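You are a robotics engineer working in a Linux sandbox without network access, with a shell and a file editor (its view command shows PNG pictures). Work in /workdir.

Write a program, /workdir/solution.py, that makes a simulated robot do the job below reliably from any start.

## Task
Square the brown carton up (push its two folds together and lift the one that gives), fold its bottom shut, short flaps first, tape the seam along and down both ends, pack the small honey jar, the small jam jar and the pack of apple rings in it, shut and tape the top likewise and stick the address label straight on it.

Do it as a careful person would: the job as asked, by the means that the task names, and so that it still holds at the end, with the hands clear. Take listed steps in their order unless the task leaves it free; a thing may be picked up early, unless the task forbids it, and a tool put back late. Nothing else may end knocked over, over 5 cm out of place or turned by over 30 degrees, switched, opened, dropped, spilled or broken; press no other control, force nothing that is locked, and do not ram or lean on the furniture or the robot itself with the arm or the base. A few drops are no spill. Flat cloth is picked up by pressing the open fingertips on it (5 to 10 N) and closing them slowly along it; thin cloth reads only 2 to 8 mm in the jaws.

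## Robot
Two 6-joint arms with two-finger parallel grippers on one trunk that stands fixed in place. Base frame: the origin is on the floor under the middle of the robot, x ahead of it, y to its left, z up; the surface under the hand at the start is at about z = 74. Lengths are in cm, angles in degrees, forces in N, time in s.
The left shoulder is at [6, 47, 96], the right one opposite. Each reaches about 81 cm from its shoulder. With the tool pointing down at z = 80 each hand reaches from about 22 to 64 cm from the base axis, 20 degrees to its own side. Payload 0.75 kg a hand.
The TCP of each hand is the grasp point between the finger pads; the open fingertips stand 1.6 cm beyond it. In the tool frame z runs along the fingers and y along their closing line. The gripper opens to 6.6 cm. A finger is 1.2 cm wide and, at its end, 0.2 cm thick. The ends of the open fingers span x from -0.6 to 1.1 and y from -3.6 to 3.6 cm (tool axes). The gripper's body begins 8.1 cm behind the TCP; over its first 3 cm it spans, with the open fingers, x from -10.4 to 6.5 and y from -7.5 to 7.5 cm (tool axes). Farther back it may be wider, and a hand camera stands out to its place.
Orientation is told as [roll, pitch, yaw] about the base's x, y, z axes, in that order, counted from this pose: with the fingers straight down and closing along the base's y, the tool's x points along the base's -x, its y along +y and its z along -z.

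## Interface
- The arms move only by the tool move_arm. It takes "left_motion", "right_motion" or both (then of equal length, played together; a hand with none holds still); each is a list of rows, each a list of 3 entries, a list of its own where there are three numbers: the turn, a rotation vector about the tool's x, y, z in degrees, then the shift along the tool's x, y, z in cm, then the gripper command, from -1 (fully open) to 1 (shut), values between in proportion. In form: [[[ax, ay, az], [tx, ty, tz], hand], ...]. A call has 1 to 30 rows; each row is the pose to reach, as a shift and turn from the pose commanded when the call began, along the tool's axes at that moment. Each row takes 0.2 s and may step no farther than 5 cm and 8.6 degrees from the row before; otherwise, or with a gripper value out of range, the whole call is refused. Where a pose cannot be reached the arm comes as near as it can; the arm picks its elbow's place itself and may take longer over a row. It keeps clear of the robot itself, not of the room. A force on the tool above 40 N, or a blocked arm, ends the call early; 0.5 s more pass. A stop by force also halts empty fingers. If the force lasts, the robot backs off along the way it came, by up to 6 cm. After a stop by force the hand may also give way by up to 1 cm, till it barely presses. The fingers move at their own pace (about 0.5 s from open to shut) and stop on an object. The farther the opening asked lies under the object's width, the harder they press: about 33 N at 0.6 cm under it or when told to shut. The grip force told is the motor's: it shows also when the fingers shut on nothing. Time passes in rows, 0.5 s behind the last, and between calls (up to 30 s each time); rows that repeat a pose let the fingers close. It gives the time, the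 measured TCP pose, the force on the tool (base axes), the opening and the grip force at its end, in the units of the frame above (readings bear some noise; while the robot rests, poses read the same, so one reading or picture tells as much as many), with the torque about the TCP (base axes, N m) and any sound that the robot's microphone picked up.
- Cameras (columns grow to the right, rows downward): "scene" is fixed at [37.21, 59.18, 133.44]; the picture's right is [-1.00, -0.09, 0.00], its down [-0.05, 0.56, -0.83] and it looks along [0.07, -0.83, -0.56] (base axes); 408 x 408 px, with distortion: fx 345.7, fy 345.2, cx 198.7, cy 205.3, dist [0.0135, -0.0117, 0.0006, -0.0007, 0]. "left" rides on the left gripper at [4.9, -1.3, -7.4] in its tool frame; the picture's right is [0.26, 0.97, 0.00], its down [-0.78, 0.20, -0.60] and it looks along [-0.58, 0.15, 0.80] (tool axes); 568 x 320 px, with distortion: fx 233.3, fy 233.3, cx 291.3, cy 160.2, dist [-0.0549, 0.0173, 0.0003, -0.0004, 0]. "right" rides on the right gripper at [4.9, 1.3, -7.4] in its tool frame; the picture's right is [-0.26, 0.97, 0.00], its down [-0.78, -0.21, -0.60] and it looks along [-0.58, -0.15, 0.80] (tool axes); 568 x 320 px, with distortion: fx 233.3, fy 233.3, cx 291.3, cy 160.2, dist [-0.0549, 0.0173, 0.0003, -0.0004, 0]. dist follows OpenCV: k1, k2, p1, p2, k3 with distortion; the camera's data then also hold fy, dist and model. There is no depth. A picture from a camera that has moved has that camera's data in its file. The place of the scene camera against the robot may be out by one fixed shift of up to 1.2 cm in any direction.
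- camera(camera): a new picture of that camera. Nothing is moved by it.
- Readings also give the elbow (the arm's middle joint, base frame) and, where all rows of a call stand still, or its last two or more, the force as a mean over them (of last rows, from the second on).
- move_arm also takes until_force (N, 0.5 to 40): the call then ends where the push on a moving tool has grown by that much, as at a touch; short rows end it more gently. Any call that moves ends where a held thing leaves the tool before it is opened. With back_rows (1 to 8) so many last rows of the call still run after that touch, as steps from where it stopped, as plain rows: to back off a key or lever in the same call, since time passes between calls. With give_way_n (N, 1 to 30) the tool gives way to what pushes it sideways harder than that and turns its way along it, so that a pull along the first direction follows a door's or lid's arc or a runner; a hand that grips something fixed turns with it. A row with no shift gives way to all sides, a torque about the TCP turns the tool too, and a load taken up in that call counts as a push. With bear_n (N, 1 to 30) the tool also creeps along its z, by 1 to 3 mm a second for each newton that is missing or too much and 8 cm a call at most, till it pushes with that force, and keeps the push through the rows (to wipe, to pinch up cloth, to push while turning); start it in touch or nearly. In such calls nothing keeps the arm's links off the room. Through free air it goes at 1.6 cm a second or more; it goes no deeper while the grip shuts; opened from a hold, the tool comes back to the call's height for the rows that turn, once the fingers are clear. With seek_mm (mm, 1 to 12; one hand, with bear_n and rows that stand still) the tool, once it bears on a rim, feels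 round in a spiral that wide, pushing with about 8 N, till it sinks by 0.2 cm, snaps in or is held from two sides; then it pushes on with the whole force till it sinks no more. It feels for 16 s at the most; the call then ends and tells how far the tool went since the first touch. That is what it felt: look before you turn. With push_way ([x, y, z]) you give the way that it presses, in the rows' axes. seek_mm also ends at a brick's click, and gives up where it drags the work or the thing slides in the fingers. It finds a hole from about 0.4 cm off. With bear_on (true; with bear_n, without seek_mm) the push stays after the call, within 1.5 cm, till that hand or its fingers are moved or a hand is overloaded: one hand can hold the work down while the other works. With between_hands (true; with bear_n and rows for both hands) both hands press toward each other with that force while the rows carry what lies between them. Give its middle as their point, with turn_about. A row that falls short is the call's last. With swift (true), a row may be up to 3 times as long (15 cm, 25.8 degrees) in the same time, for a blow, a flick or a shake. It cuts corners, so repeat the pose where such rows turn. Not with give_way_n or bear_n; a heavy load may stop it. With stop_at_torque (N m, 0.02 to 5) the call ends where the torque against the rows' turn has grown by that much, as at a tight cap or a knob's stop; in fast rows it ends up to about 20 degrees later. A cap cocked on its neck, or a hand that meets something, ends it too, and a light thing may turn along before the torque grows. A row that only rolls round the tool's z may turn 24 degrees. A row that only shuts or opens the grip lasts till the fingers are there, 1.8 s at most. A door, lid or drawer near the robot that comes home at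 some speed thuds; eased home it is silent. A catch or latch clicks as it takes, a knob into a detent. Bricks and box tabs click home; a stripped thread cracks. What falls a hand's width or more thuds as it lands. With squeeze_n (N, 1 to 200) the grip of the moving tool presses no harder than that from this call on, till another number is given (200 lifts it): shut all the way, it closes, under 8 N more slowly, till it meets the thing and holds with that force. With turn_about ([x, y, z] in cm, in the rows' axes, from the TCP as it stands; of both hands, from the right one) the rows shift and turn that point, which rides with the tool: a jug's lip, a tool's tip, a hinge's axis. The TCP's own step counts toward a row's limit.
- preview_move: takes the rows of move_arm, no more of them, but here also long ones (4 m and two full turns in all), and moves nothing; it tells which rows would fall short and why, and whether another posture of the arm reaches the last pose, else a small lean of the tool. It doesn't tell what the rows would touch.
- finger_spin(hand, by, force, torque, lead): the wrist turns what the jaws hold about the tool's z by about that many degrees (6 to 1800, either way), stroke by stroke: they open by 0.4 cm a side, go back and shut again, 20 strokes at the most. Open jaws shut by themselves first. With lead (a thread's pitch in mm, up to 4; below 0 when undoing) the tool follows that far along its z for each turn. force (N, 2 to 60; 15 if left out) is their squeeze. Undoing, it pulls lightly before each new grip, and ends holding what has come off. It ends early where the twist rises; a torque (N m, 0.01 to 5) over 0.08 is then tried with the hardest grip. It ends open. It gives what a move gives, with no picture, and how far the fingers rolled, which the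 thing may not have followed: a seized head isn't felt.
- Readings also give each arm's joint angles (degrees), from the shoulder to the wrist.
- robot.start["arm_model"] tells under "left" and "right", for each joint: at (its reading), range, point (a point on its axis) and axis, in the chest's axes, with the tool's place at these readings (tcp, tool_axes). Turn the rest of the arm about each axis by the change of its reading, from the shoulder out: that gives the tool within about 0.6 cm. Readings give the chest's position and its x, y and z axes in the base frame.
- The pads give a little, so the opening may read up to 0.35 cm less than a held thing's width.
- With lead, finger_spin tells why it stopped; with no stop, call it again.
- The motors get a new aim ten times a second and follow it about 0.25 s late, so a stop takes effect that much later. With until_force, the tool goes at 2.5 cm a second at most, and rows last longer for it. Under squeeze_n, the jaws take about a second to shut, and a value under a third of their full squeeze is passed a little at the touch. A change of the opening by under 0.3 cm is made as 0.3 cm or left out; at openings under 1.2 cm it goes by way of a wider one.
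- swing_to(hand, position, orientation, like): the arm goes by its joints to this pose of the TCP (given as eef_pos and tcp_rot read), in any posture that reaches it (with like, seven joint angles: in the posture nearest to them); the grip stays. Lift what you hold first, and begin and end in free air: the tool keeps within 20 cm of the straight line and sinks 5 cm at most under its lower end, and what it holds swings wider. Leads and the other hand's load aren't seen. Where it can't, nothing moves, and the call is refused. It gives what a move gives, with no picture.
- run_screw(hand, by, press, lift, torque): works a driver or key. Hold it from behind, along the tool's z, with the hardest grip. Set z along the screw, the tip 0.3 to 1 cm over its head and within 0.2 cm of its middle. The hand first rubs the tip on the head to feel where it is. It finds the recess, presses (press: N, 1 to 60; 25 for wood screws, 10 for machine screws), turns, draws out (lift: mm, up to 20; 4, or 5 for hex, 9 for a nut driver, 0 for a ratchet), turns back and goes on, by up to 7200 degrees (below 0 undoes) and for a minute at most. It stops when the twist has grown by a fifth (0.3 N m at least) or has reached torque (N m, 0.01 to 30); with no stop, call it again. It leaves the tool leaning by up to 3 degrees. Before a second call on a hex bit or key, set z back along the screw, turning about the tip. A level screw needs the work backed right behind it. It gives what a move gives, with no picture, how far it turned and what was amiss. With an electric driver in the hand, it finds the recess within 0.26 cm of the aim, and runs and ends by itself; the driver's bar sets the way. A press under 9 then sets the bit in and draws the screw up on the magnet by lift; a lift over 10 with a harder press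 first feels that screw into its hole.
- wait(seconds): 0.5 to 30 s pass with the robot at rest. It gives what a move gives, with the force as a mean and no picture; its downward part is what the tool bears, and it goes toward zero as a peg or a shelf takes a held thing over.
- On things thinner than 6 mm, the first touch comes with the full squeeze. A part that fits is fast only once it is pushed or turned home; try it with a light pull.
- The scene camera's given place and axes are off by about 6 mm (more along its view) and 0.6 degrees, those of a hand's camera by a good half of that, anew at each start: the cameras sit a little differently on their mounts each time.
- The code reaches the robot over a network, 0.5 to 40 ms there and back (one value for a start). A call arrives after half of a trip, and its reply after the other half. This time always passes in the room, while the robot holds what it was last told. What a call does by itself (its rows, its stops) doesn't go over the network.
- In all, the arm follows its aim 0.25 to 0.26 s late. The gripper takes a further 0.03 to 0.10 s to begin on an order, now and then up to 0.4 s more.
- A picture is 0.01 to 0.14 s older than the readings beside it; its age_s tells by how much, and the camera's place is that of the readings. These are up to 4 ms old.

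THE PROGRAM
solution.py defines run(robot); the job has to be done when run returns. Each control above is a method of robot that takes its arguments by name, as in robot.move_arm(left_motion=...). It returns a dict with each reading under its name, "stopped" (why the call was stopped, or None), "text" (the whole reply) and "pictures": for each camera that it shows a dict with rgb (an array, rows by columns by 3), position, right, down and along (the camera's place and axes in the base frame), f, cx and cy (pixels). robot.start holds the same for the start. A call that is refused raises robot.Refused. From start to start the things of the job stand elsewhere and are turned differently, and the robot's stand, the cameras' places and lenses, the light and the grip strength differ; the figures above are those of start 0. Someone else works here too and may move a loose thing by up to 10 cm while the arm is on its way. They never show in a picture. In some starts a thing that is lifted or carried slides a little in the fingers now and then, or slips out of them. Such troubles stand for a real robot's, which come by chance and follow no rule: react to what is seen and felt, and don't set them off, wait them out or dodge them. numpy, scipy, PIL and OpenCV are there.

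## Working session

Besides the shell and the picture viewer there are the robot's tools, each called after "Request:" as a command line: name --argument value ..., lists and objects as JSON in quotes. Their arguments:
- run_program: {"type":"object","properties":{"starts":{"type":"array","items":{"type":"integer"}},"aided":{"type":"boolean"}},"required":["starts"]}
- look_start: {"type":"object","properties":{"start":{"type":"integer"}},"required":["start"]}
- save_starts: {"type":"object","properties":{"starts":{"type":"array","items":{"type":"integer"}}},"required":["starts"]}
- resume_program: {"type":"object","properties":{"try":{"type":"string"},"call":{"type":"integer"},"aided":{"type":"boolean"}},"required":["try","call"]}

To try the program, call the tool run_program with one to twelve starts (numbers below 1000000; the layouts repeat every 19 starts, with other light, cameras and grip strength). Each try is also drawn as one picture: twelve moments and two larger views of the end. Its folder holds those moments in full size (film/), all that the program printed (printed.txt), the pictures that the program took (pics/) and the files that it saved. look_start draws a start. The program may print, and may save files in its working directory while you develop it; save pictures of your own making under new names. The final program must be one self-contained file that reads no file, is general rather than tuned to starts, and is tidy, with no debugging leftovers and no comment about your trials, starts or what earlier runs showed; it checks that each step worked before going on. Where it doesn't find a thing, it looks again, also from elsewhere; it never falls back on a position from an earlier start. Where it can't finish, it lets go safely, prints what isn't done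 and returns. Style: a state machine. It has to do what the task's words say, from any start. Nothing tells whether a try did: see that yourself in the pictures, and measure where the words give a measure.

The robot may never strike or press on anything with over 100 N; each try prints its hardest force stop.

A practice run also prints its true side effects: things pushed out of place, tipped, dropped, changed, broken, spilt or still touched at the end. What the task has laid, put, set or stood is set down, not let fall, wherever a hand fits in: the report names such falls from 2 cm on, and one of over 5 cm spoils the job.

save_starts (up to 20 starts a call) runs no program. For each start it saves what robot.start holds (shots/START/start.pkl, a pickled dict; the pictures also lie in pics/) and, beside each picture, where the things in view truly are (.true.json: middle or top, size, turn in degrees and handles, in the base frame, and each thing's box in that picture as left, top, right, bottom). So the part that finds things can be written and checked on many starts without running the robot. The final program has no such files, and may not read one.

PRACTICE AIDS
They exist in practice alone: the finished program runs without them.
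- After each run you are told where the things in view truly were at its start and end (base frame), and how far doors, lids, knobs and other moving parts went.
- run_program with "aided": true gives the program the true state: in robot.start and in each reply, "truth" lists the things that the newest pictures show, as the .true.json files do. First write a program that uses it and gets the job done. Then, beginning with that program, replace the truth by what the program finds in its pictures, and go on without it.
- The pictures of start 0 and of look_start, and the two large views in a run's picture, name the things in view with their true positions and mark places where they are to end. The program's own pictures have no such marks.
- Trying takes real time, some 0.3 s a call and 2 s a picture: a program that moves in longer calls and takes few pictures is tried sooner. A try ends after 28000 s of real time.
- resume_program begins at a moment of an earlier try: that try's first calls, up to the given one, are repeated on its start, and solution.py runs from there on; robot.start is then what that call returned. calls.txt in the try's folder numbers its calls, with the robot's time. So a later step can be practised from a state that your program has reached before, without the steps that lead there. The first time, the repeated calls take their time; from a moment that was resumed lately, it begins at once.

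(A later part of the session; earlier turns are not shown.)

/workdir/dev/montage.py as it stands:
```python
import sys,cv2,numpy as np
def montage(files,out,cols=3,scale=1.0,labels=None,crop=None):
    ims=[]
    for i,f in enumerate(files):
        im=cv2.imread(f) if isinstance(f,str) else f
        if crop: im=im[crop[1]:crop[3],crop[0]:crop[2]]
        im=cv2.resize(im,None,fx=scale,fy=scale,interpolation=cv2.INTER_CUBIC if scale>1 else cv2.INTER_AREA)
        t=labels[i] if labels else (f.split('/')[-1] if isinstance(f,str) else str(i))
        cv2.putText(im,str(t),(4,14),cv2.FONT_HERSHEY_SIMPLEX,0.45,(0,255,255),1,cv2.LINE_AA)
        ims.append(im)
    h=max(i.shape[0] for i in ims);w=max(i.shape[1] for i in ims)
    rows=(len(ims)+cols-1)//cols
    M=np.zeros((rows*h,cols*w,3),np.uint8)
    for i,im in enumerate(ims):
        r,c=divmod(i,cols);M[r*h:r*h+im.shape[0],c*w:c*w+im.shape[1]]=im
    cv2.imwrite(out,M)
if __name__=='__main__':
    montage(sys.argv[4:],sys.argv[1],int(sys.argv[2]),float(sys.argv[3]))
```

View /workdir/view/a.png

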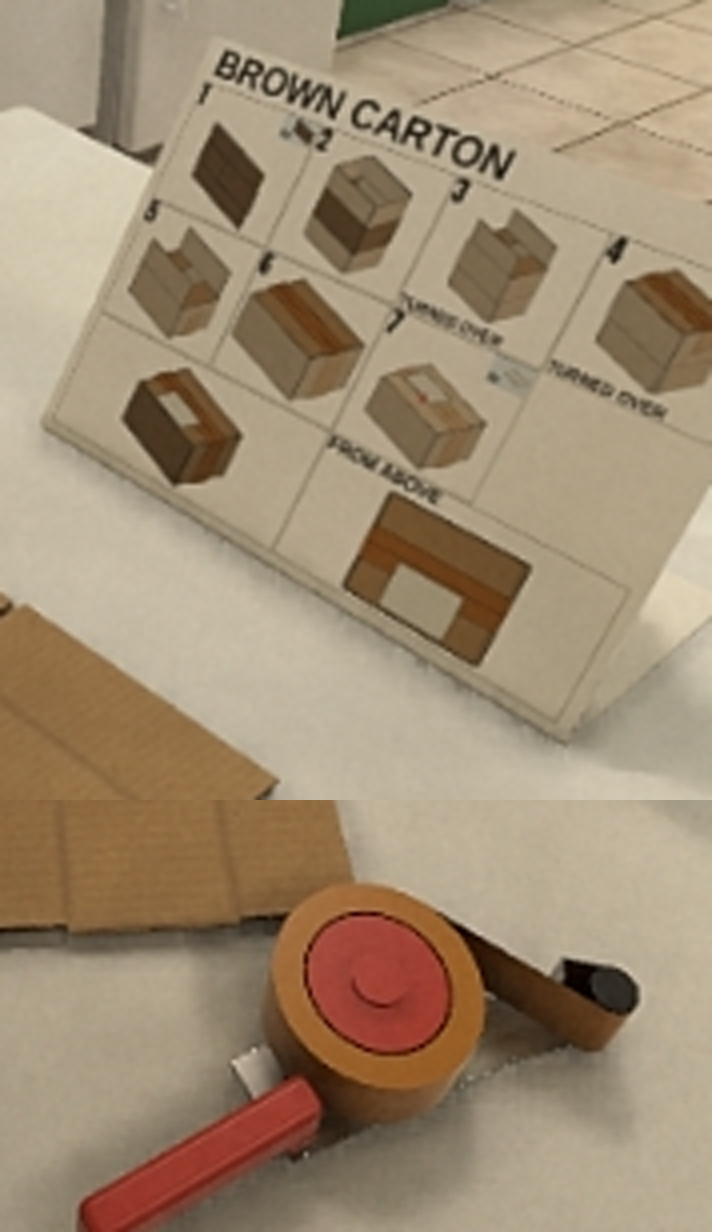

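```bash
cd /workdir; cat > solution.py <<'E'
import numpy as np, os, sys, time
from scipy.spatial.transform import Rotation as Rot
R0=np.diag([-1.,1,-1])
def rpy2R(r): return Rot.from_euler('xyz',r,degrees=True).as_matrix()@R0
def R2rpy(R): return Rot.from_matrix(R@R0).as_euler('xyz',degrees=True)
CAM={'left':(np.array([4.9,-1.3,-7.4]),np.array([[0.26,0.97,0],[-0.78,0.2,-0.6],[-0.58,0.15,0.8]]).T),
     'right':(np.array([4.9,1.3,-7.4]),np.array([[-0.26,0.97,0],[-0.78,-0.21,-0.6],[-0.58,-0.15,0.8]]).T)}
def run(robot):
    print(os.getcwd(), os.path.exists('/workdir/dev'), [a for a in dir(robot) if not a.startswith('_')])
    print(robot.start['truth'])
    r=robot.swing_to(hand='right',position=[45,-12,98],orientation=[0,-25,0])
    print(r['text']); print(r.keys())
    r=robot.camera(camera='right'); print(r['text']); print(r.keys())
    r=robot.swing_to(hand='right',position=[52,-12,92],orientation=[0,-25,0])
    r=robot.camera(camera='right')
    r=robot.swing_to(hand='right',position=[45,-45,95],orientation=[0,20,0])
    r=robot.camera(camera='right')
    r=robot.swing_to(hand='right',position=[50,-45,86],orientation=[0,20,0])
    r=robot.camera(camera='right')
    r=robot.move_arm(right_motion=[[[0,0,0],[0,0,-2],1]])
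    print(r['text']); print(r.keys(), r['pictures'].keys())
    r=robot.move_arm(right_motion=[[[0,0,0],[0,0,-2],1]])
    print(r['text']); print(r.keys(), r['pictures'].keys())
    r=robot.preview_move(right_motion=[[[0,0,0],[0,0,-20],1],[[0,0,0],[-80,0,-20],1]])
    print(r)
    r=robot.swing_to(hand='left',position=[50,11,90],orientation=[0,0,0])
    r=robot.camera(camera='left')
    r=robot.wait(seconds=1); print(r['text'])
E
```

```text
(no output)
```

Request:
run_program --starts '[0]' --aided true

```text
start 0: the program ran to its end; ended at 10 s after 14 calls; force stops 0; side effects: none; picture: runs/002_start0/film.png
truly, at the start (base frame, cm): brown carton middle [49.7, -12.4, 74.2], turned -120.0 degrees; small honey jar middle [46.4, 12.6, 78.2], turned -84.0 degrees; brown carton inside top [46.1, -10.3, 81.3], turned -120.0 degrees; small jam jar middle [39.1, 11.8, 78.2], turned -84.0 degrees; pack of apple rings middle [31.8, 11.1, 78.3], turned -84.0 degrees; address label middle [58.0, 11.1, 81.5], turned -87.0 degrees; brown carton back bottom flap middle [35.5, -20.3, 75.1], turned to 0.0 degrees (shut 90.0, open 0.0); brown carton front bottom flap middle [42.5, -8.2, 74.2], turned to 0.0 degrees (shut 90.0, open 0.0); brown carton back wall middle [42.8, -24.5, 75.1], turned to 178.0 degrees (shut 90.0, open 0.0); brown carton left bottom flap middle [44.3, -5.8, 74.8], turned to 0.0 degrees (shut 90.0, open 0.0); farm goods board middle [39.1, 11.8, 74.4], turned -84.0 degrees; brown carton left wall middle [51.2, -9.8, 74.8], turned to 2.0 degrees (shut 90.0, open 0.0); brown carton back top flap middle [50.0, -28.7, 75.1], turned to 0.0 degrees (shut 90.0, open 0.0); brown carton front top flap middle [57.0, -16.6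, 74.2], turned to 0.0 degrees (shut 90.0, open 0.0); brown carton left top flap middle [58.2, -13.8, 74.8], turned to 0.0 degrees (shut 90.0, open 0.0)
truly, at the end (base frame, cm): brown carton middle [49.7, -12.4, 74.2], turned -120.0 degrees; small honey jar middle [46.4, 12.6, 78.2], turned -84.0 degrees; brown carton inside top [46.1, -10.3, 81.3], turned -120.0 degrees; small jam jar middle [39.1, 11.8, 78.2], turned -84.0 degrees; pack of apple rings middle [31.8, 11.1, 78.3], turned -84.0 degrees; address label middle [58.0, 11.1, 81.5], turned -87.0 degrees; red tape gun middle [43.8, -48.0, 76.9], turned 5.0 degrees; label feeder middle [61.5, 11.3, 77.7], turned -87.0 degrees; farm goods board middle [39.1, 11.8, 74.4], turned -84.0 degrees; brown carton right top flap middle [48.2, -31.1, 74.4], turned to -0.0 degrees (shut 90.0, open 0.0); brown carton back top flap middle [50.0, -28.7, 75.1], turned to 0.0 degrees (shut 90.0, open 0.0); brown carton left bottom flap middle [44.3, -5.8, 74.8], turned to 0.0 degrees (shut 90.0, open 0.0); brown carton left wall middle [51.2, -9.8, 74.8], turned to 2.0 degrees (shut 90.0, open 0.0); brown carton front bottom flap middle [42.5, -8.2, 74.2], turned to 0.0 degrees (shut 90.0, open 0.0); brown carton back wall middle [42.8, -24.5, 75.1], turned to 178.0 degrees (shut 90.0, open 0.0); brown carton left top flap middle [58.2, -13.8, 74.8], turned to 0.0 degrees (shut 90.0, open 0.0)
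truly, parts that move: brown carton back bottom flap turns from 90 (shut) to 0 (open) degrees: 0 at the start, 0 to 0 on the way, 0 at the end; brown carton front bottom flap turns from 90 (shut) to 0 (open) degrees: 0 at the start, 0 to 0 on the way, 0 at the end; brown carton back wall turns from 90 (shut) to 0 (open) degrees: 178 at the start, 178 to 178 on the way, 178 at the end; brown carton left bottom flap turns from 90 (shut) to 0 (open) degrees: 0 at the start, 0 to 0 on the way, 0 at the end; brown carton left wall turns from 90 (shut) to 0 (open) degrees: 2 at the start, 2 to 2 on the way, 2 at the end; brown carton back top flap turns from 90 (shut) to 0 (open) degrees: 0 at the start, 0 to 0 on the way, 0 at the end; brown carton front top flap turns from 90 (shut) to 0 (open) degrees: 0 at the start, 0 to 0 on the way, 0 at the end; brown carton left top flap turns from 90 (shut) to 0 (open) degrees: 0 at the start, 0 to 0 on the way, 0 at the end
50.5, -32.5, 74.4]], 'moves': 'turns', 'axis': [-0.5, -0.87, 0.03], 'pivot': [45.1, -29.3, 74.4], 'now': -0.0, 'shut_open': [90.0, 0.0]}, {'name': 'brown carton back top flap', 'centre': [50.0, -28.7, 75.1], 'handles': [[52.4, -30.0, 75.1]], 'moves': 'turns', 'axis': [0.5, 0.87, 0.0], 'pivot': [46.9, -26.9, 75.1], 'now': 0.0, 'shut_open': [90.0, 0.0]}, {'name': 'brown carton back wall', 'centre': [42.8, -24.5, 75.1], 'moves': 'turns', 'axis': [-0.87, 0.5, 0.0], 'pivot': [37.8, -33.2, 74.9], 'now': 178.0, 'shut_open': [90.0, 0.0]}, {'name': 'brown carton back bottom flap', 'centre': [35.5, -20.3, 75.1], 'handles': [[31.5, -21.8, 75.1]], 'moves': 'turns', 'axis': [-0.5, -0.87, 0.0], 'pivot': [38.6, -22.1, 75.1], 'now': 0.0, 'shut_open': [90.0, 0.0]}, {'name': 'brown carton front top flap', 'centre': [57.0, -16.6,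 74.2], 'handles': [[59.4, -17.9, 74.2]], 'moves': 'turns', 'axis': [-0.5, -0.87, 0.0], 'pivot': [53.9, -14.8, 74.2], 'now': 0.0, 'shut_open': [90.0, 0.0]}, {'name': 'brown carton left top flap', 'centre': [58.2, -13.8, 74.8], 'handles': [[60.5, -15.1, 74.8]], 'moves': 'turns', 'axis': [0.5, 0.87, -0.03], 'pivot': [55.1, -12.0, 74.8], 'now': 0.0, 'shut_open': [90.0, 0.0]}, {'name': 'farm goods board', 'centre': [39.1, 11.8, 74.4], 'size': [10.0, 20.0, 0.8], 'yaw': -84.0, 'tilt': 0, 'foot_top_z': [74.0, 74.8]}, {'name': 'brown carton left wall', 'centre': [51.2, -9.8, 74.8], 'moves': 'turns', 'axis': [-0.87, 0.5, 0.0], 'pivot': [47.8, -15.8, 74.9], 'now': 2.0, 'shut_open': [90.0, 0.0]}, {'name': 'brown carton front bottom flap', 'centre': [42.5, -8.2, 74.2], 'handles': [[41.7, -4.0, 74.2]], 'moves': 'turns', 'axis': [0.5, 0.87, 0.0], 'pivot': [45.6, -10.0, 74.2], 'now': 0.0, 'shut_open': [90.0, 0.0]}], 'pictures': {}}
clock: 10.0
left_eef_pos: [49.58, 11.2, 89.13]
left_tcp_rot: [0.9, 1.0, 0.2]
left_force: [-10.4, 8.9, -1.0]
left_mean force: [-11.54, 9.37, -0.64]
left_wrist_torque: [0.14, 0.21, 0.04]
left_finger_gap: 6.6
left_finger_force: 0.0
left_joint angles: [39.4, 50.5, 0.0, 42.2, 0.0, 88.8, 39.6]
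left_elbow: [26.8, 29.9, 110.48]
right_eef_pos: [51.06, -44.9, 89.14]
right_tcp_rot: [-0.1, 21.1, 0.2]
right_force: [-9.4, -0.9, 0.2]
right_mean force: [-9.71, -0.44, -0.79]
right_wrist_torque: [0.01, -0.1, -0.04]
right_finger_gap: 0.0
right_finger_force: 25.5
right_joint angles: [2.4, 38.6, 0.0, 66.8, 0.7, 95.7, 2.0]
right_elbow: [29.31, -45.99, 115.69]
chest position: [0.02, -0.01, 95.99]
chest axes: [[1.0, 0.0, 0.0], [0.0, 1.0, 0.0], [0.0, 0.0, 1.0]]
```

```bash
cd /workdir; ls runs/002_start0 runs/002_start0/*/; cat runs/002_start0/calls.txt; cut -c1-400 runs/002_start0/printed.txt | head -120
```

```text
runs/002_start0:
calls.txt
film
film.png
pics
printed.txt
solution.py

runs/002_start0/film/:
00_0s.png
01_0s.png
02_0s.png
03_6s.png
04_6s.png
05_6s.png
06_6s.png
07_6s.png
08_6s.png
09_10s.png
10_10s.png
11_10s.png

runs/002_start0/pics/:
000_left.json
000_left.png
000_right.json
000_right.png
000_scene.json
000_scene.png
002_right.json
002_right.png
004_right.json
004_right.png
006_right.json
006_right.png
008_right.json
008_right.png
014_left.json
014_left.png
1 1.3 s swing_to
2 1.3 s camera
3 2.3 s swing_to
4 2.3 s camera
5 3.9 s swing_to
6 3.9 s camera
7 4.9 s swing_to
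8 4.9 s camera
9 6.2 s move_arm
10 6.9 s move_arm
11 6.9 s preview_move
12 8.4 s swing_to
13 8.4 s camera
14 10.0 s wait
/workdir/runs/002_start0 True ['Refused', 'start']
[{'name': 'brown carton', 'centre': [49.7, -12.4, 74.2], 'size': [20.0, 9.6, 0.4], 'yaw': -120.0, 'tilt': 0, 'foot_top_z': [74.0, 74.3]}, {'name': 'small honey jar', 'centre': [46.4, 12.6, 78.2], 'size': [5.0, 5.0, 6.8], 'yaw': -84.0, 'tilt': 0, 'foot_top_z': [74.8, 81.6]}, {'name': 'brown carton inside', 'top': [46.1, -10.3, 81.3], 'size': [18.8, 12.8], 'yaw': -120.0}, {'name': 'small jam jar', '
clock: 1.3
left_eef_pos: [26.55, 11.8, 108.57]
left_tcp_rot: [0.6, 0.3, 0.0]
left_force: [0.4, 1.0, 0.0]
left_wrist_torque: [-0.04, -0.01, 0.0]
left_finger_gap: 6.6
left_finger_force: 0.0
left_joint angles: [59.8, 10.4, 0.0, 71.7, 0.0, 98.6, 59.7]
left_elbow: [11.7, 37.18, 124.39]
right_eef_pos: [44.77, -11.89, 97.8]
right_tcp_rot: [0.1, -24.5, -0.1]
right_force: [0.5, 1.5, 2.8]
right_wrist_torque: [-0.07, 0.15, -0.04]
right_finger_gap: 6.6
right_finger_force: 0.1
right_joint angles: [49.0, 22.5, 0.0, 77.9, -20.3, 64.4, 55.5]
right_elbow: [17.1, -34.19, 121.42]
chest position: [0.02, -0.01, 95.99]
chest axes: [[1.0, 0.0, 0.0], [0.0, 1.0, 0.0], [0.0, 0.0, 1.0]]
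dict_keys(['stopped', 'text', 'clock', 'left_eef_pos', 'left_tcp_rot', 'left_force', 'left_wrist_torque', 'left_finger_gap', 'left_finger_force', 'left_joint angles', 'left_elbow', 'right_eef_pos', 'right_tcp_rot', 'right_force', 'right_wrist_torque', 'right_finger_gap', 'right_finger_force', 'right_joint angles', 'right_elbow', 'chest position', 'chest axes', 'truth', 'pictures'])
taken
dict_keys(['stopped', 'text', 'taken', 'truth', 'pictures'])
clock: 6.2
left_eef_pos: [26.56, 11.8, 108.59]
left_tcp_rot: [0.6, 0.3, 0.0]
left_force: [-0.7, 1.3, -1.6]
left_wrist_torque: [-0.06, -0.02, -0.03]
left_finger_gap: 6.6
left_finger_force: 0.1
left_joint angles: [59.7, 10.4, 0.0, 71.6, 0.0, 98.6, 59.7]
left_elbow: [11.7, 37.18, 124.39]
right_eef_pos: [50.4, -44.92, 87.36]
right_tcp_rot: [-0.1, 20.9, 0.2]
right_force: [-8.9, -0.1, -0.9]
right_wrist_torque: [0.02, -0.13, -0.01]
right_finger_gap: 0.0
right_finger_force: 26.2
right_joint angles: [2.4, 38.3, 0.0, 70.8, 0.7, 91.8, 2.0]
right_elbow: [29.21, -46.0, 115.9]
right joints allow a turn about the tool's z of: [170.0, -170.0]
chest position: [0.02, -0.01, 95.99]
chest axes: [[1.0, 0.0, 0.0], [0.0, 1.0, 0.0], [0.0, 0.0, 1.0]]
dict_keys(['stopped', 'text', 'clock', 'left_eef_pos', 'left_tcp_rot', 'left_force', 'left_wrist_torque', 'left_finger_gap', 'left_finger_force', 'left_joint angles', 'left_elbow', 'right_eef_pos', 'right_tcp_rot', 'right_force', 'right_wrist_torque', 'right_finger_gap', 'right_finger_force', 'right_joint angles', 'right_elbow', "right joints allow a turn about the tool's z of", 'chest position', 
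clock: 6.9
left_eef_pos: [26.56, 11.8, 108.59]
left_tcp_rot: [0.6, 0.3, 0.0]
left_force: [0.2, 0.3, -1.5]
left_wrist_torque: [-0.09, 0.0, 0.06]
left_finger_gap: 6.6
left_finger_force: 0.0
left_joint angles: [59.7, 10.4, 0.0, 71.6, 0.0, 98.6, 59.7]
left_elbow: [11.7, 37.18, 124.39]
right_eef_pos: [50.97, -44.88, 89.07]
right_tcp_rot: [-0.1, 21.2, 0.2]
right_force: [-10.8, 0.1, -1.1]
right_wrist_torque: [0.07, -0.14, 0.02]
right_finger_gap: 0.0
right_finger_force: 26.2
right_joint angles: [2.4, 38.5, 0.0, 67.1, 0.7, 95.6, 2.0]
right_elbow: [29.31, -46.01, 115.8]
right joints allow a turn about the tool's z of: [170.0, -170.0]
chest position: [0.02, -0.01, 95.99]
chest axes: [[1.0, 0.0, 0.0], [0.0, 1.0, 0.0], [0.0, 0.0, 1.0]]
dict_keys(['stopped', 'text', 'clock', 'left_eef_pos', 'left_tcp_rot', 'left_force', 'left_wrist_torque', 'left_finger_gap', 'left_finger_force', 'left_joint angles', 'left_elbow', 'right_eef_pos', 'right_tcp_rot', 'right_force', 'right_wrist_torque', 'right_finger_gap', 'right_finger_force', 'right_joint angles', 'right_elbow', "right joints allow a turn about the tool's z of", 'chest position', 
{'stopped': None, 'text': 'right hand would fall short: row 1, 2 (row 1: joint 5 at its end (1 is at the shoulder); short by 9.1 cm and 0.0 degrees; no clear posture reaches the last pose from here)', 'right hand would fall short': 'row 1, 2 (row 1: joint 5 at its end (1 is at the shoulder); short by 9.1 cm and 0.0 degrees; no clear posture reaches the last pose from here)', 'truth': [{'name': 'br
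clock: 10.0
left_eef_pos: [49.58, 11.2, 89.13]
left_tcp_rot: [0.9, 1.0, 0.2]
left_force: [-10.4, 8.9, -1.0]
left_mean force: [-11.54, 9.37, -0.64]
left_wrist_torque: [0.14, 0.21, 0.04]
left_finger_gap: 6.6
left_finger_force: 0.0
left_joint angles: [39.4, 50.5, 0.0, 42.2, 0.0, 88.8, 39.6]
left_elbow: [26.8, 29.9, 110.48]
right_eef_pos: [51.06, -44.9, 89.14]
right_tcp_rot: [-0.1, 21.1, 0.2]
right_force: [-9.4, -0.9, 0.2]
right_mean force: [-9.71, -0.44, -0.79]
right_wrist_torque: [0.01, -0.1, -0.04]
right_finger_gap: 0.0
right_finger_force: 25.5
right_joint angles: [2.4, 38.6, 0.0, 66.8, 0.7, 95.7, 2.0]
right_elbow: [29.31, -45.99, 115.69]
chest position: [0.02, -0.01, 95.99]
chest axes: [[1.0, 0.0, 0.0], [0.0, 1.0, 0.0], [0.0, 0.0, 1.0]]
```

```bash
cd /workdir; R=runs/002_start0/pics; python3 dev/montage.py view/a.png 1 2.2 $R/002_right.png $R/004_right.png;  python3 dev/montage.py view/b.png 1 2 $R/006_right.png $R/008_right.png $R/014_left.png
```

```text
(no output)
```

View /workdir/view/a.png

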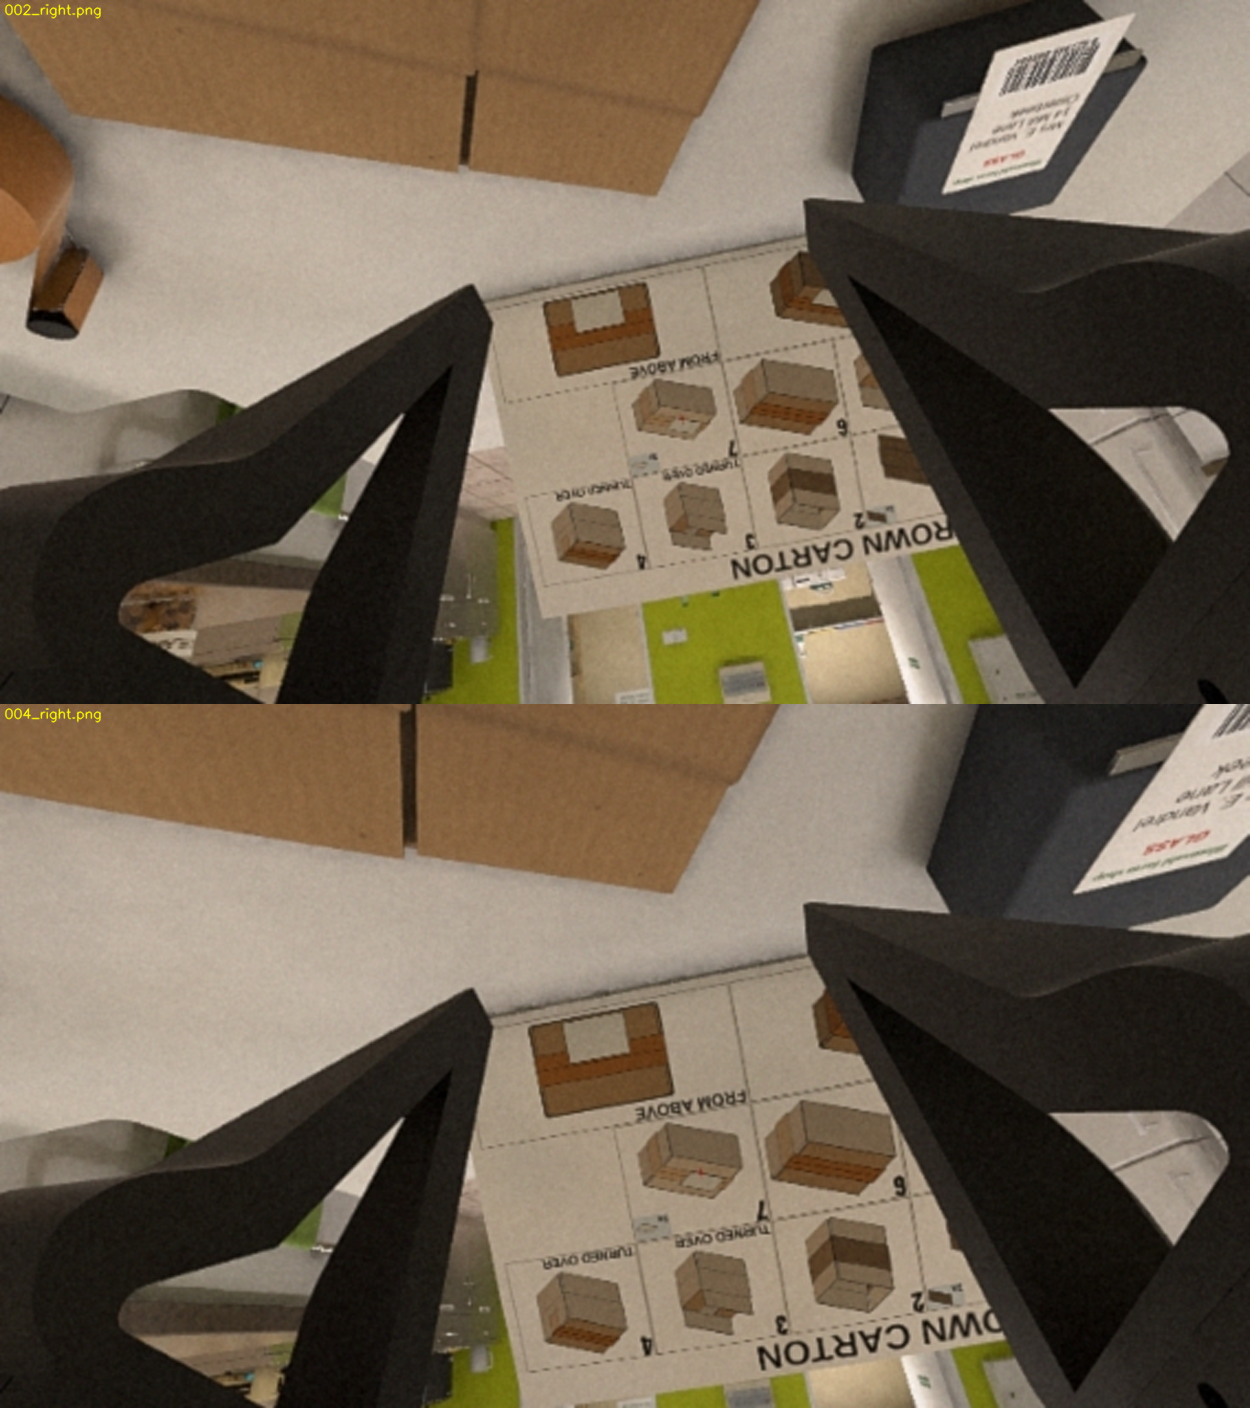

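View /workdir/view/b.png

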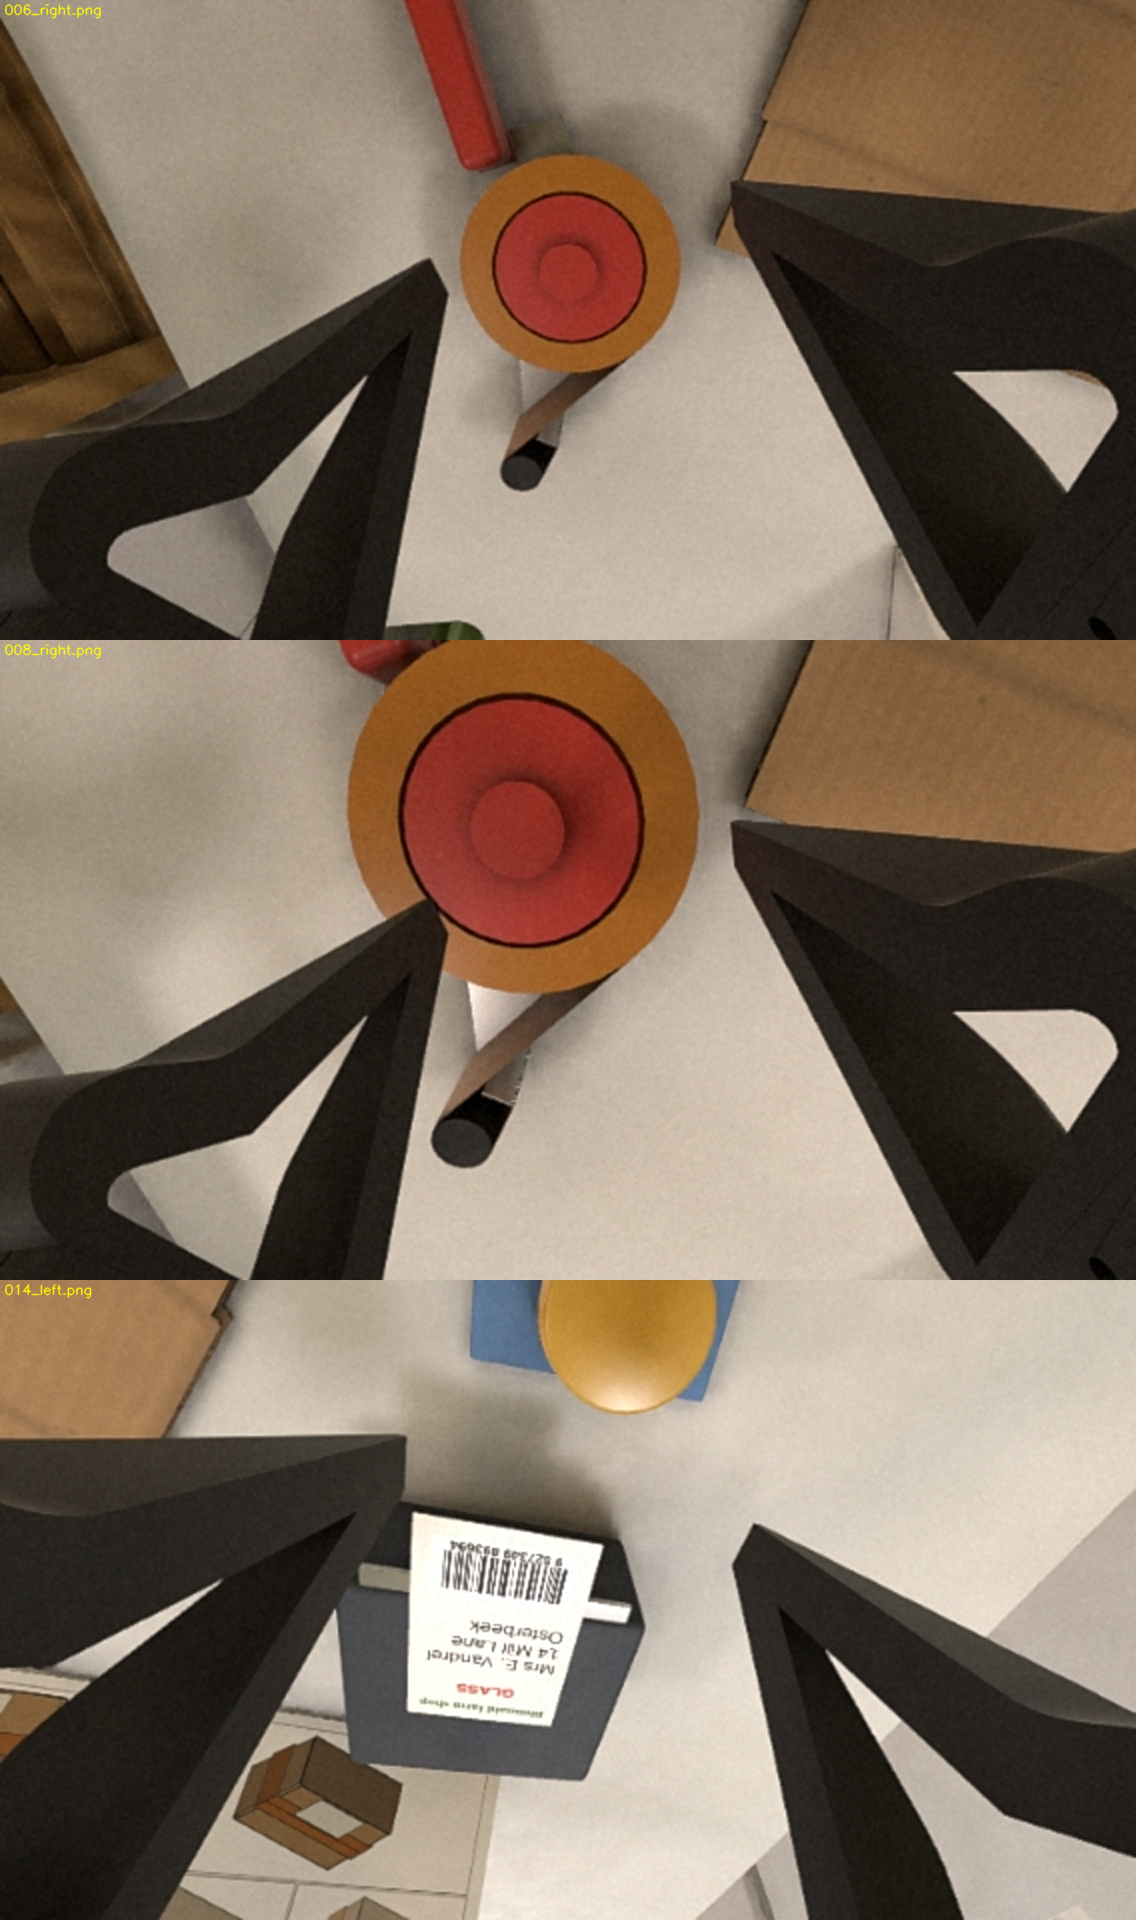

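View /workdir/runs/002_start0/film.png

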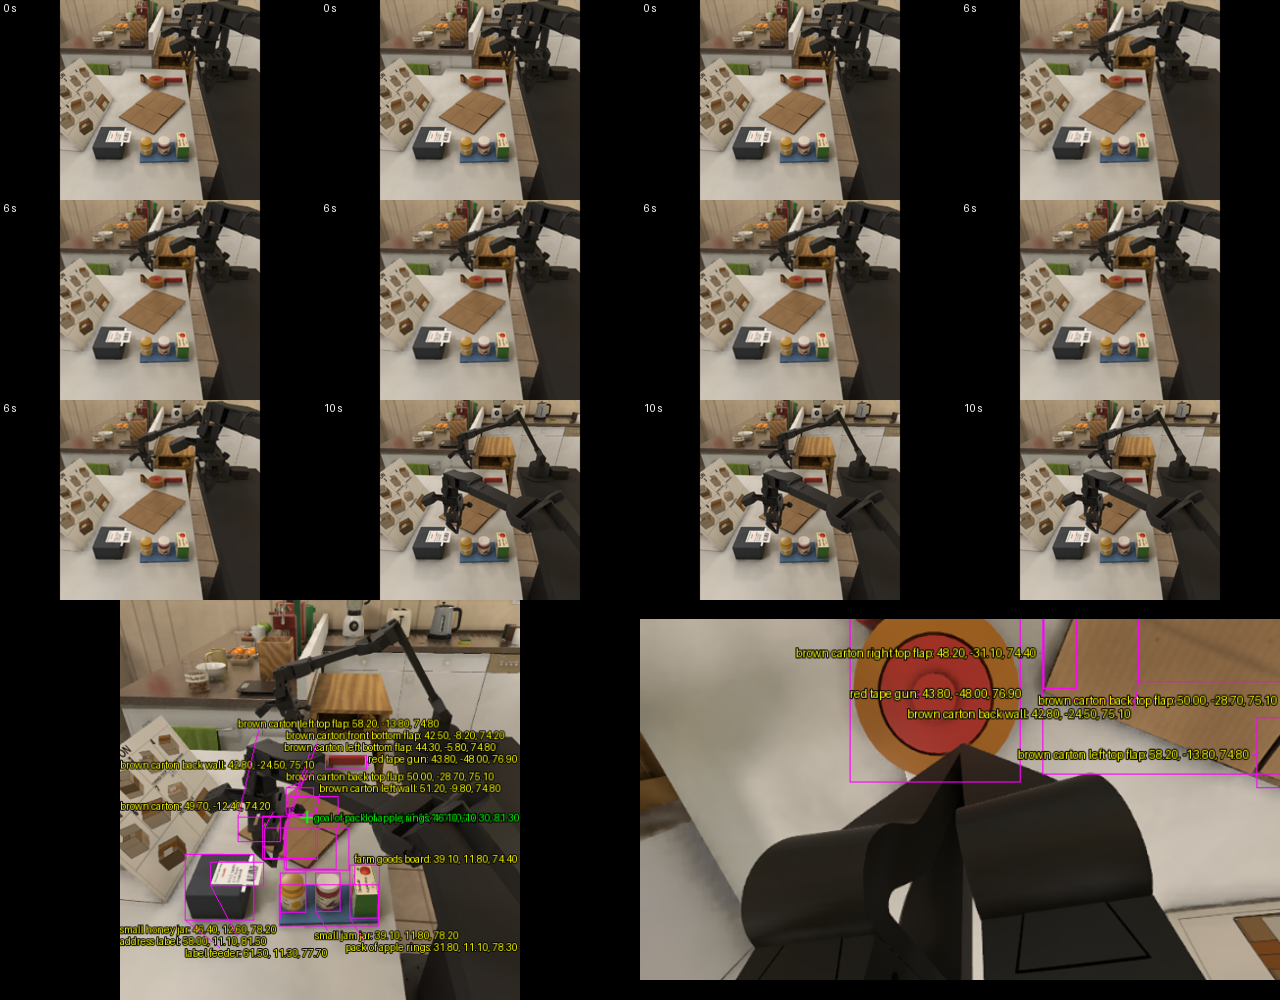

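```bash
cd /workdir; cat > dev/lib.py <<'E'
import numpy as np, pickle, cv2, os
from scipy.spatial.transform import Rotation as Rot
np.set_printoptions(precision=2,suppress=True,linewidth=170)
R0=np.diag([-1.,1,-1])
X,Y,Z=np.eye(3)
def A(*v): return np.array(v,float)
def unit(v): v=np.asarray(v,float); return v/np.linalg.norm(v)
def rpy2R(r): return Rot.from_euler('xyz',r,degrees=True).as_matrix()@R0
def R2rpy(R): return Rot.from_matrix(R@R0).as_euler('xyz',degrees=True)
def rot(axis,deg): return Rot.from_rotvec(unit(axis)*np.radians(deg)).as_matrix()
def rv(R): return Rot.from_matrix(R).as_rotvec(degrees=True)
def Rv(v): return Rot.from_rotvec(v,degrees=True).as_matrix()
def T(p,R=None):
    M=np.eye(4); M[:3,3]=p
    if R is not None: M[:3,:3]=R
    return M
def inv(M): return T(-M[:3,:3].T@M[:3,3],M[:3,:3].T)
def ap(M,p): return np.asarray(p,float)@M[:3,:3].T+M[:3,3]
def aim(z,y=None,x=None):
    z=unit(z)
    if y is not None:
        y=unit(np.asarray(y)-z*np.dot(y,z)); x=np.cross(y,z)
    else:
        x=unit(np.asarray(x)-z*np.dot(x,z)); y=np.cross(z,x)
    return np.column_stack([x,y,z])
def lerp(Ma,Mb,s):
    return T(Ma[:3,3]+(Mb[:3,3]-Ma[:3,3])*s, Ma[:3,:3]@Rv(rv(Ma[:3,:3].T@Mb[:3,:3])*s))
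def about(point,axis,deg):
    R=rot(axis,deg); return T(point-R@point,R)
def shift(M,d): M=M.copy(); M[:3,3]+=d; return M
def ortho(R):
    u,s,vt=np.linalg.svd(R); return u@vt

class Kin:
    def __init__(s,model,chest=(0,0,96.)):
        keep=[0,1,3,4,5,6]
        s.q0=np.array(model['at'])[keep]; s.rng=np.array(model['range'])[keep]
        s.pt=np.array(model['point'])[keep]+chest; s.ax=np.array([unit(a) for a in np.array(model['axis'])[keep]])
        s.M0=T(np.array(model['tcp'])+chest,ortho(np.array(model['tool_axes']).T))
    def chain(s,q):
        G=np.eye(4); pts=[];axs=[]
        for i in range(6):
            pts.append(ap(G,s.pt[i])); axs.append(G[:3,:3]@s.ax[i])
            G=G@about(s.pt[i],s.ax[i],q[i]-s.q0[i])
        return G@s.M0,np.array(pts),np.array(axs)
    def fk(s,q): return s.chain(q)[0]
    def jac(s,q):
        M,p,a=s.chain(q)
        return M,np.vstack([np.cross(a,M[:3,3]-p).T*np.pi/180,a.T])
    def ik(s,M,q,it=60):
        q=np.array(q,float)
        for _ in range(it):
            F,J=s.jac(q)
            e=np.r_[M[:3,3]-F[:3,3],rv(M[:3,:3]@F[:3,:3].T)]
            if np.abs(e).max()<0.02: break
            d=np.linalg.solve(J.T@J+1e-4*np.eye(6),J.T@e)
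            q=q+d*min(1,15/np.abs(d).max())
        return q,np.abs(e).max()
    def margin(s,q): return np.minimum(q-s.rng[:,0],s.rng[:,1]-q)

CAMT={}
for h,sg in (('left',-1),('right',1)):
    CAMT[h]=T([4.9,1.3*sg,-7.4],ortho(np.array([[-0.26*sg,0.97,0],[-0.78,-0.205*sg,-0.6],[-0.58,-0.15*sg,0.8]]).T))

class Cam:
    def __init__(s,p):
        s.rgb=p.get('rgb'); s.M=T(p['position'],ortho(np.column_stack([p['right'],p['down'],p['along']])))
        s.K=np.array([[p['f'],0,p['cx']],[0,p.get('fy',p['f']),p['cy']],[0,0,1.]]); s.dist=np.array(p.get('dist',np.zeros(5)),float)
    def proj(s,P,M=None):
        c=ap(inv(s.M if M is None else M),np.atleast_2d(P))
        x,y=c[:,0]/c[:,2],c[:,1]/c[:,2]; r2=np.minimum(x*x+y*y,3); k1,k2,p1,p2,k3=s.dist
        g=1+k1*r2+k2*r2**2+k3*r2**3
        xd=x*g+2*p1*x*y+p2*(r2+2*x*x); yd=y*g+p1*(r2+2*y*y)+2*p2*x*y
        return np.column_stack([s.K[0,0]*xd+s.K[0,2],s.K[1,1]*yd+s.K[1,2]])
    def rays(s,uv):
        n=cv2.undistortPointsIter(np.atleast_2d(np.asarray(uv,float)).reshape(-1,1,2),s.K,s.dist,None,None,(3,30,1e-9)).reshape(-1,2)
        return np.column_stack([n,np.ones(len(n))])@s.M[:3,:3].T
    def onz(s,uv,z):
        d=s.rays(uv); o=s.M[:3,3]
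        return o+d*((z-o[2])/d[:,2])[:,None]

class Bot:
    def __init__(s,robot):
        s.r=robot; s.last=robot.start; s.log=[]; s.n=0
        s.cmd={h:s.meas(h) for h in ('left','right')}
        s.g={h:(-1. if s.last[h+'_finger_gap']>6.4 else 1.) for h in s.cmd}
        s.truth=robot.start.get('truth')
        st=robot.start if 'arm_model' in robot.start else pickle.load(open('/workdir/shots/0/start.pkl','rb'))
        s.kin={h:Kin(st['arm_model'][h]) for h in s.cmd}
    def meas(s,h): return T(s.last[h+'_eef_pos'],rpy2R(s.last[h+'_tcp_rot']))
    def q(s,h): return np.array(s.last[h+'_joint angles'])[[0,1,3,4,5,6]]
    def note(s,kind,r,**k):
        s.n+=1
        if 'clock' in r and 'left_eef_pos' in r: s.last=r
        if 'truth' in r: s.truth=r['truth']
        s.log.append(dict(kind=kind,n=s.n,reply={a:b for a,b in r.items() if a not in('text',)},last={a:b for a,b in s.last.items() if a not in('text','pictures','truth')},cmd={h:m.copy() for h,m in s.cmd.items()},g=dict(s.g),**k))
        extra=[l for l in r['text'].split('\n') if not l.startswith(('clock','left_','right_','chest','left joints','right joints','taken'))]
        if r.get('stopped') or extra: print('   !!',s.n,kind,r.get('stopped'),extra)
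    def save(s): pickle.dump(s.log,open('log.pkl','wb'))
    def swing(s,h,M,like=None):
        k={} if like is None else dict(like=[float(v) for v in np.insert(like,2,0)])
        r=s.r.swing_to(hand=h,position=M[:3,3].tolist(),orientation=R2rpy(M[:3,:3]).tolist(),**k)
        s.cmd[h]=M.copy(); s.note('swing',r); return r
    def path(s,step=3.0,turn=7.0,hold=0,gl=None,gr=None,left=None,right=None,**kw):
        ways={h:([w] if isinstance(w,np.ndarray) and w.ndim==2 else list(w)) for h,w in (('left',left),('right',right)) if w is not None}
        if gl is not None: s.g['left']=gl; ways.setdefault('left',None)
        if gr is not None: s.g['right']=gr; ways.setdefault('right',None)
        n=max([len(w) for w in ways.values() if w]+[1])
        for h in ways:
            if not ways[h]: ways[h]=[s.cmd[h]]
            ways[h]=ways[h]+[ways[h][-1]]*(n-len(ways[h]))
        rows={h:[] for h in ways}; prev={h:s.cmd[h] for h in ways}
        for i in range(n):
            m=1
            for h in ways:
                D=inv(prev[h])@ways[h][i]
                m=max(m,int(np.ceil(np.linalg.norm(D[:3,3])/step-1e-6)),int(np.ceil(np.linalg.norm(rv(D[:3,:3]))/turn-1e-6)))
            for h in ways:
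                rows[h]+=[lerp(prev[h],ways[h][i],(j+1)/m) for j in range(m)]; prev[h]=ways[h][i]
        for h in ways: rows[h]+=[rows[h][-1]]*hold
        N=len(next(iter(rows.values())))
        for a in range(0,N,30):
            args={}
            for h in ways:
                Ci=inv(s.cmd[h]); args[h+'_motion']=[[rv((Ci@M)[:3,:3]).tolist(),(Ci@M)[:3,3].tolist(),float(s.g[h])] for M in rows[h][a:a+30]]
            r=s.r.move_arm(**args,**kw)
            for h in ways: s.cmd[h]=rows[h][a:a+30][-1].copy()
            if r['stopped']:
                s.last=r
                for h in ways: s.cmd[h]=s.meas(h)
            s.note('move',r)
            if r['stopped']: break
        return r
    def go(s,h,M,g=None,**kw):
        return s.path(**{h:M,'g'+h[0]:g},**kw)
    def grip(s,h,g,**kw): return s.path(**{'g'+h[0]:g},**kw)
    def settle(s,h,M,n=2,tol=0.15):
        for _ in range(n):
            m=s.meas(h); d=M[:3,3]-m[:3,3]; R=M[:3,:3]@m[:3,:3].T
            if np.linalg.norm(d)<tol and np.linalg.norm(rv(R))<0.7: break
            s.go(h,T(s.cmd[h][:3,3]+d,R@s.cmd[h][:3,:3]))
    def pic(s,c,tag=None):
        r=s.r.camera(camera=c); s.note('pic',r,cam=c,tag=tag)
        p=r['pictures'][c]
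        cv2.imwrite('p%03d_%s_%s.png'%(s.n,c,tag or ''),p['rgb'][...,::-1])
        return Cam(p)
    def wait(s,t): r=s.r.wait(seconds=t); s.note('wait',r); return r
    def thing(s,name):
        for t in s.truth or []:
            if t['name']==name: return t
    def show(s,h,tag=''):
        m=s.meas(h);c=s.cmd[h]
        print(s.n,tag,h,'p',m[:3,3],'err',m[:3,3]-c[:3,3],'rerr',rv(m[:3,:3]@c[:3,:3].T),'F',s.last[h+'_force'],'gap',s.last[h+'_finger_gap'],s.last[h+'_finger_force'],'q',s.q(h).round().astype(int).tolist())
def look_pose(h,eye,target,down):
    z=unit(np.asarray(target,float)-eye); y=unit(np.asarray(down)-z*np.dot(down,z))
    return T(eye,np.column_stack([np.cross(y,z),y,z]))@inv(CAMT[h])
E
cat > solution.py <<'E'
import sys; sys.path.insert(0,'/workdir/dev')
from lib import *
def run(robot):
    b=Bot(robot)
    try: main(b)
    finally: b.save()
def main(b):
    b.path(gl=1,gr=1)
    # placard
    for p,r in [([55,-8,100],[0,-75,0]),([60,-14,92],[0,-75,0]),([62,-3,100],[0,-75,0]),([64,-14,103],[0,-75,0])]:
        b.go('right',T(p,rpy2R(r))); b.show('right'); b.pic('right','plac')
    b.go('right',T([45,-20,100],rpy2R([0,0,0])))
    for p,r in [([47,-36,86],[-45,0,-90]),([50,-58,84],[0,-40,90]),([52,-38,80],[0,-40,-90]),([38,-36,81],[0,-40,-90])]:
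        M=T(p,rpy2R(r))
        b.swing('right',shift(M,A(0,0,12))); b.go('right',M); b.show('right'); b.pic('right','gun'); b.go('right',shift(M,A(0,0,12)))
    b.swing('right',T([45,-45,100],rpy2R([0,0,0])))
    b.pic('right','gun')
    print(b.thing('red tape gun'))
E
```

```text
(no output)
```

Request:
run_program --starts '[0]' --aided true

```text
start 0: the program crashed; ended at 11 s after 11 calls; force stops 0; side effects: none; picture: runs/003_start0/film.png
truly, at the start (base frame, cm): brown carton middle [49.7, -12.4, 74.2], turned -120.0 degrees; small honey jar middle [46.4, 12.6, 78.2], turned -84.0 degrees; brown carton inside top [46.1, -10.3, 81.3], turned -120.0 degrees; small jam jar middle [39.1, 11.8, 78.2], turned -84.0 degrees; pack of apple rings middle [31.8, 11.1, 78.3], turned -84.0 degrees; address label middle [58.0, 11.1, 81.5], turned -87.0 degrees; brown carton back bottom flap middle [35.5, -20.3, 75.1], turned to 0.0 degrees (shut 90.0, open 0.0); brown carton front bottom flap middle [42.5, -8.2, 74.2], turned to 0.0 degrees (shut 90.0, open 0.0); brown carton back wall middle [42.8, -24.5, 75.1], turned to 178.0 degrees (shut 90.0, open 0.0); brown carton left bottom flap middle [44.3, -5.8, 74.8], turned to 0.0 degrees (shut 90.0, open 0.0); farm goods board middle [39.1, 11.8, 74.4], turned -84.0 degrees; brown carton left wall middle [51.2, -9.8, 74.8], turned to 2.0 degrees (shut 90.0, open 0.0); brown carton back top flap middle [50.0, -28.7, 75.1], turned to 0.0 degrees (shut 90.0, open 0.0); brown carton front top flap middle [57.0, -16.6, 74.2], turned to 0.0 degrees (shut 90.0, open 0.0); brown carton left top flap middle [58.2, -13.8, 74.8], turned to 0.0 degrees (shut 90.0, open 0.0)
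truly, at the end (base frame, cm): brown carton middle [49.7, -12.4, 74.2], turned -120.0 degrees; small honey jar middle [46.4, 12.6, 78.2], turned -84.0 degrees; brown carton inside top [46.1, -10.3, 81.3], turned -120.0 degrees; small jam jar middle [39.1, 11.8, 78.2], turned -84.0 degrees; pack of apple rings middle [31.8, 11.1, 78.3], turned -84.0 degrees; address label middle [58.0, 11.1, 81.5], turned -87.0 degrees; brown carton back wall middle [42.8, -24.5, 75.1], turned to 178.0 degrees (shut 90.0, open 0.0); brown carton back bottom flap middle [35.5, -20.3, 75.1], turned to 0.0 degrees (shut 90.0, open 0.0); brown carton back top flap middle [50.0, -28.7, 75.1], turned to 0.0 degrees (shut 90.0, open 0.0); brown carton left wall middle [51.2, -9.8, 74.8], turned to 2.0 degrees (shut 90.0, open 0.0); brown carton front bottom flap middle [42.5, -8.2, 74.2], turned to 0.0 degrees (shut 90.0, open 0.0); brown carton left bottom flap middle [44.3, -5.8, 74.8], turned to 0.0 degrees (shut 90.0, open 0.0); brown carton front top flap middle [57.0, -16.6, 74.2], turned to 0.0 degrees (shut 90.0, open 0.0); brown carton left top flap middle [58.2, -13.8, 74.8], turned to 0.0 degrees (shut 90.0, open 0.0); red tape gun middle [43.8, -48.0, 76.9], turned 5.0 degrees; farm goods board middle [39.1, 11.8, 74.4], turned -84.0 degrees
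truly, parts that move: brown carton back bottom flap turns from 90 (shut) to 0 (open) degrees: 0 at the start, 0 to 0 on the way, 0 at the end; brown carton front bottom flap turns from 90 (shut) to 0 (open) degrees: 0 at the start, 0 to 0 on the way, 0 at the end; brown carton back wall turns from 90 (shut) to 0 (open) degrees: 178 at the start, 178 to 178 on the way, 178 at the end; brown carton left bottom flap turns from 90 (shut) to 0 (open) degrees: 0 at the start, 0 to 0 on the way, 0 at the end; brown carton left wall turns from 90 (shut) to 0 (open) degrees: 2 at the start, 2 to 2 on the way, 2 at the end; brown carton back top flap turns from 90 (shut) to 0 (open) degrees: 0 at the start, 0 to 0 on the way, 0 at the end; brown carton front top flap turns from 90 (shut) to 0 (open) degrees: 0 at the start, 0 to 0 on the way, 0 at the end; brown carton left top flap turns from 90 (shut) to 0 (open) degrees: 0 at the start, 0 to 0 on the way, 0 at the end
2  right p [ 54.61  -8.06 100.09] err [-0.39 -0.06  0.09] rerr [0.08 0.7  0.09] F [-5.3, -7.6, 0.9] gap 0.0 25.4 q [53, 33, 81, -90, 50, 109]
4  right p [ 59.83 -13.73  92.97] err [-0.17  0.27  0.97] rerr [ 0.6  -0.41 -0.18] F [1.6, 2.0, 1.9] gap 0.0 25.7 q [44, 39, 86, -106, 44, 127]
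6  right p [ 62.19  -2.99 100.38] err [0.19 0.01 0.38] rerr [ 0.08 -0.1   0.09] F [-9.4, -11.2, -0.1] gap 0.0 25.5 q [50, 53, 44, -76, 50, 86]
8  right p [ 64.28 -13.71 100.86] err [ 0.28  0.29 -2.14] rerr [-0.85  1.58 -0.19] F [8.6, 8.8, -1.8] gap 0.0 25.6 q [40, 38, 71, -86, 39, 98]
Traceback (most recent call last):
  File "solution.py", line 5, in run
    try: main(b)
         ~~~~^^^
  File "solution.py", line 15, in main
    b.swing('right',shift(M,A(0,0,12))); b.go('right',M); b.show('right'); b.pic('right','gun'); b.go('right',shift(M,A(0,0,12)))
    ~~~~~~~^^^^^^^^^^^^^^^^^^^^^^^^^^^^
  File "/workdir/dev/lib.py", line 102, in swing
    r=s.r.swing_to(hand=h,position=M[:3,3].tolist(),orientation=R2rpy(M[:3,:3]).tolist(),**k)
Refused: it found no way there; nothing moved
```

```bash
cd /workdir; python3 - <<'E'
import sys,glob;sys.path.insert(0,'dev')
from montage import *
fs=sorted(glob.glob('runs/003_start0/p0*plac.png'))
montage([cv2.rotate(cv2.imread(f),cv2.ROTATE_180) for f in fs],'view/a.png',2,1.5)
E
```

```text
(no output)
```

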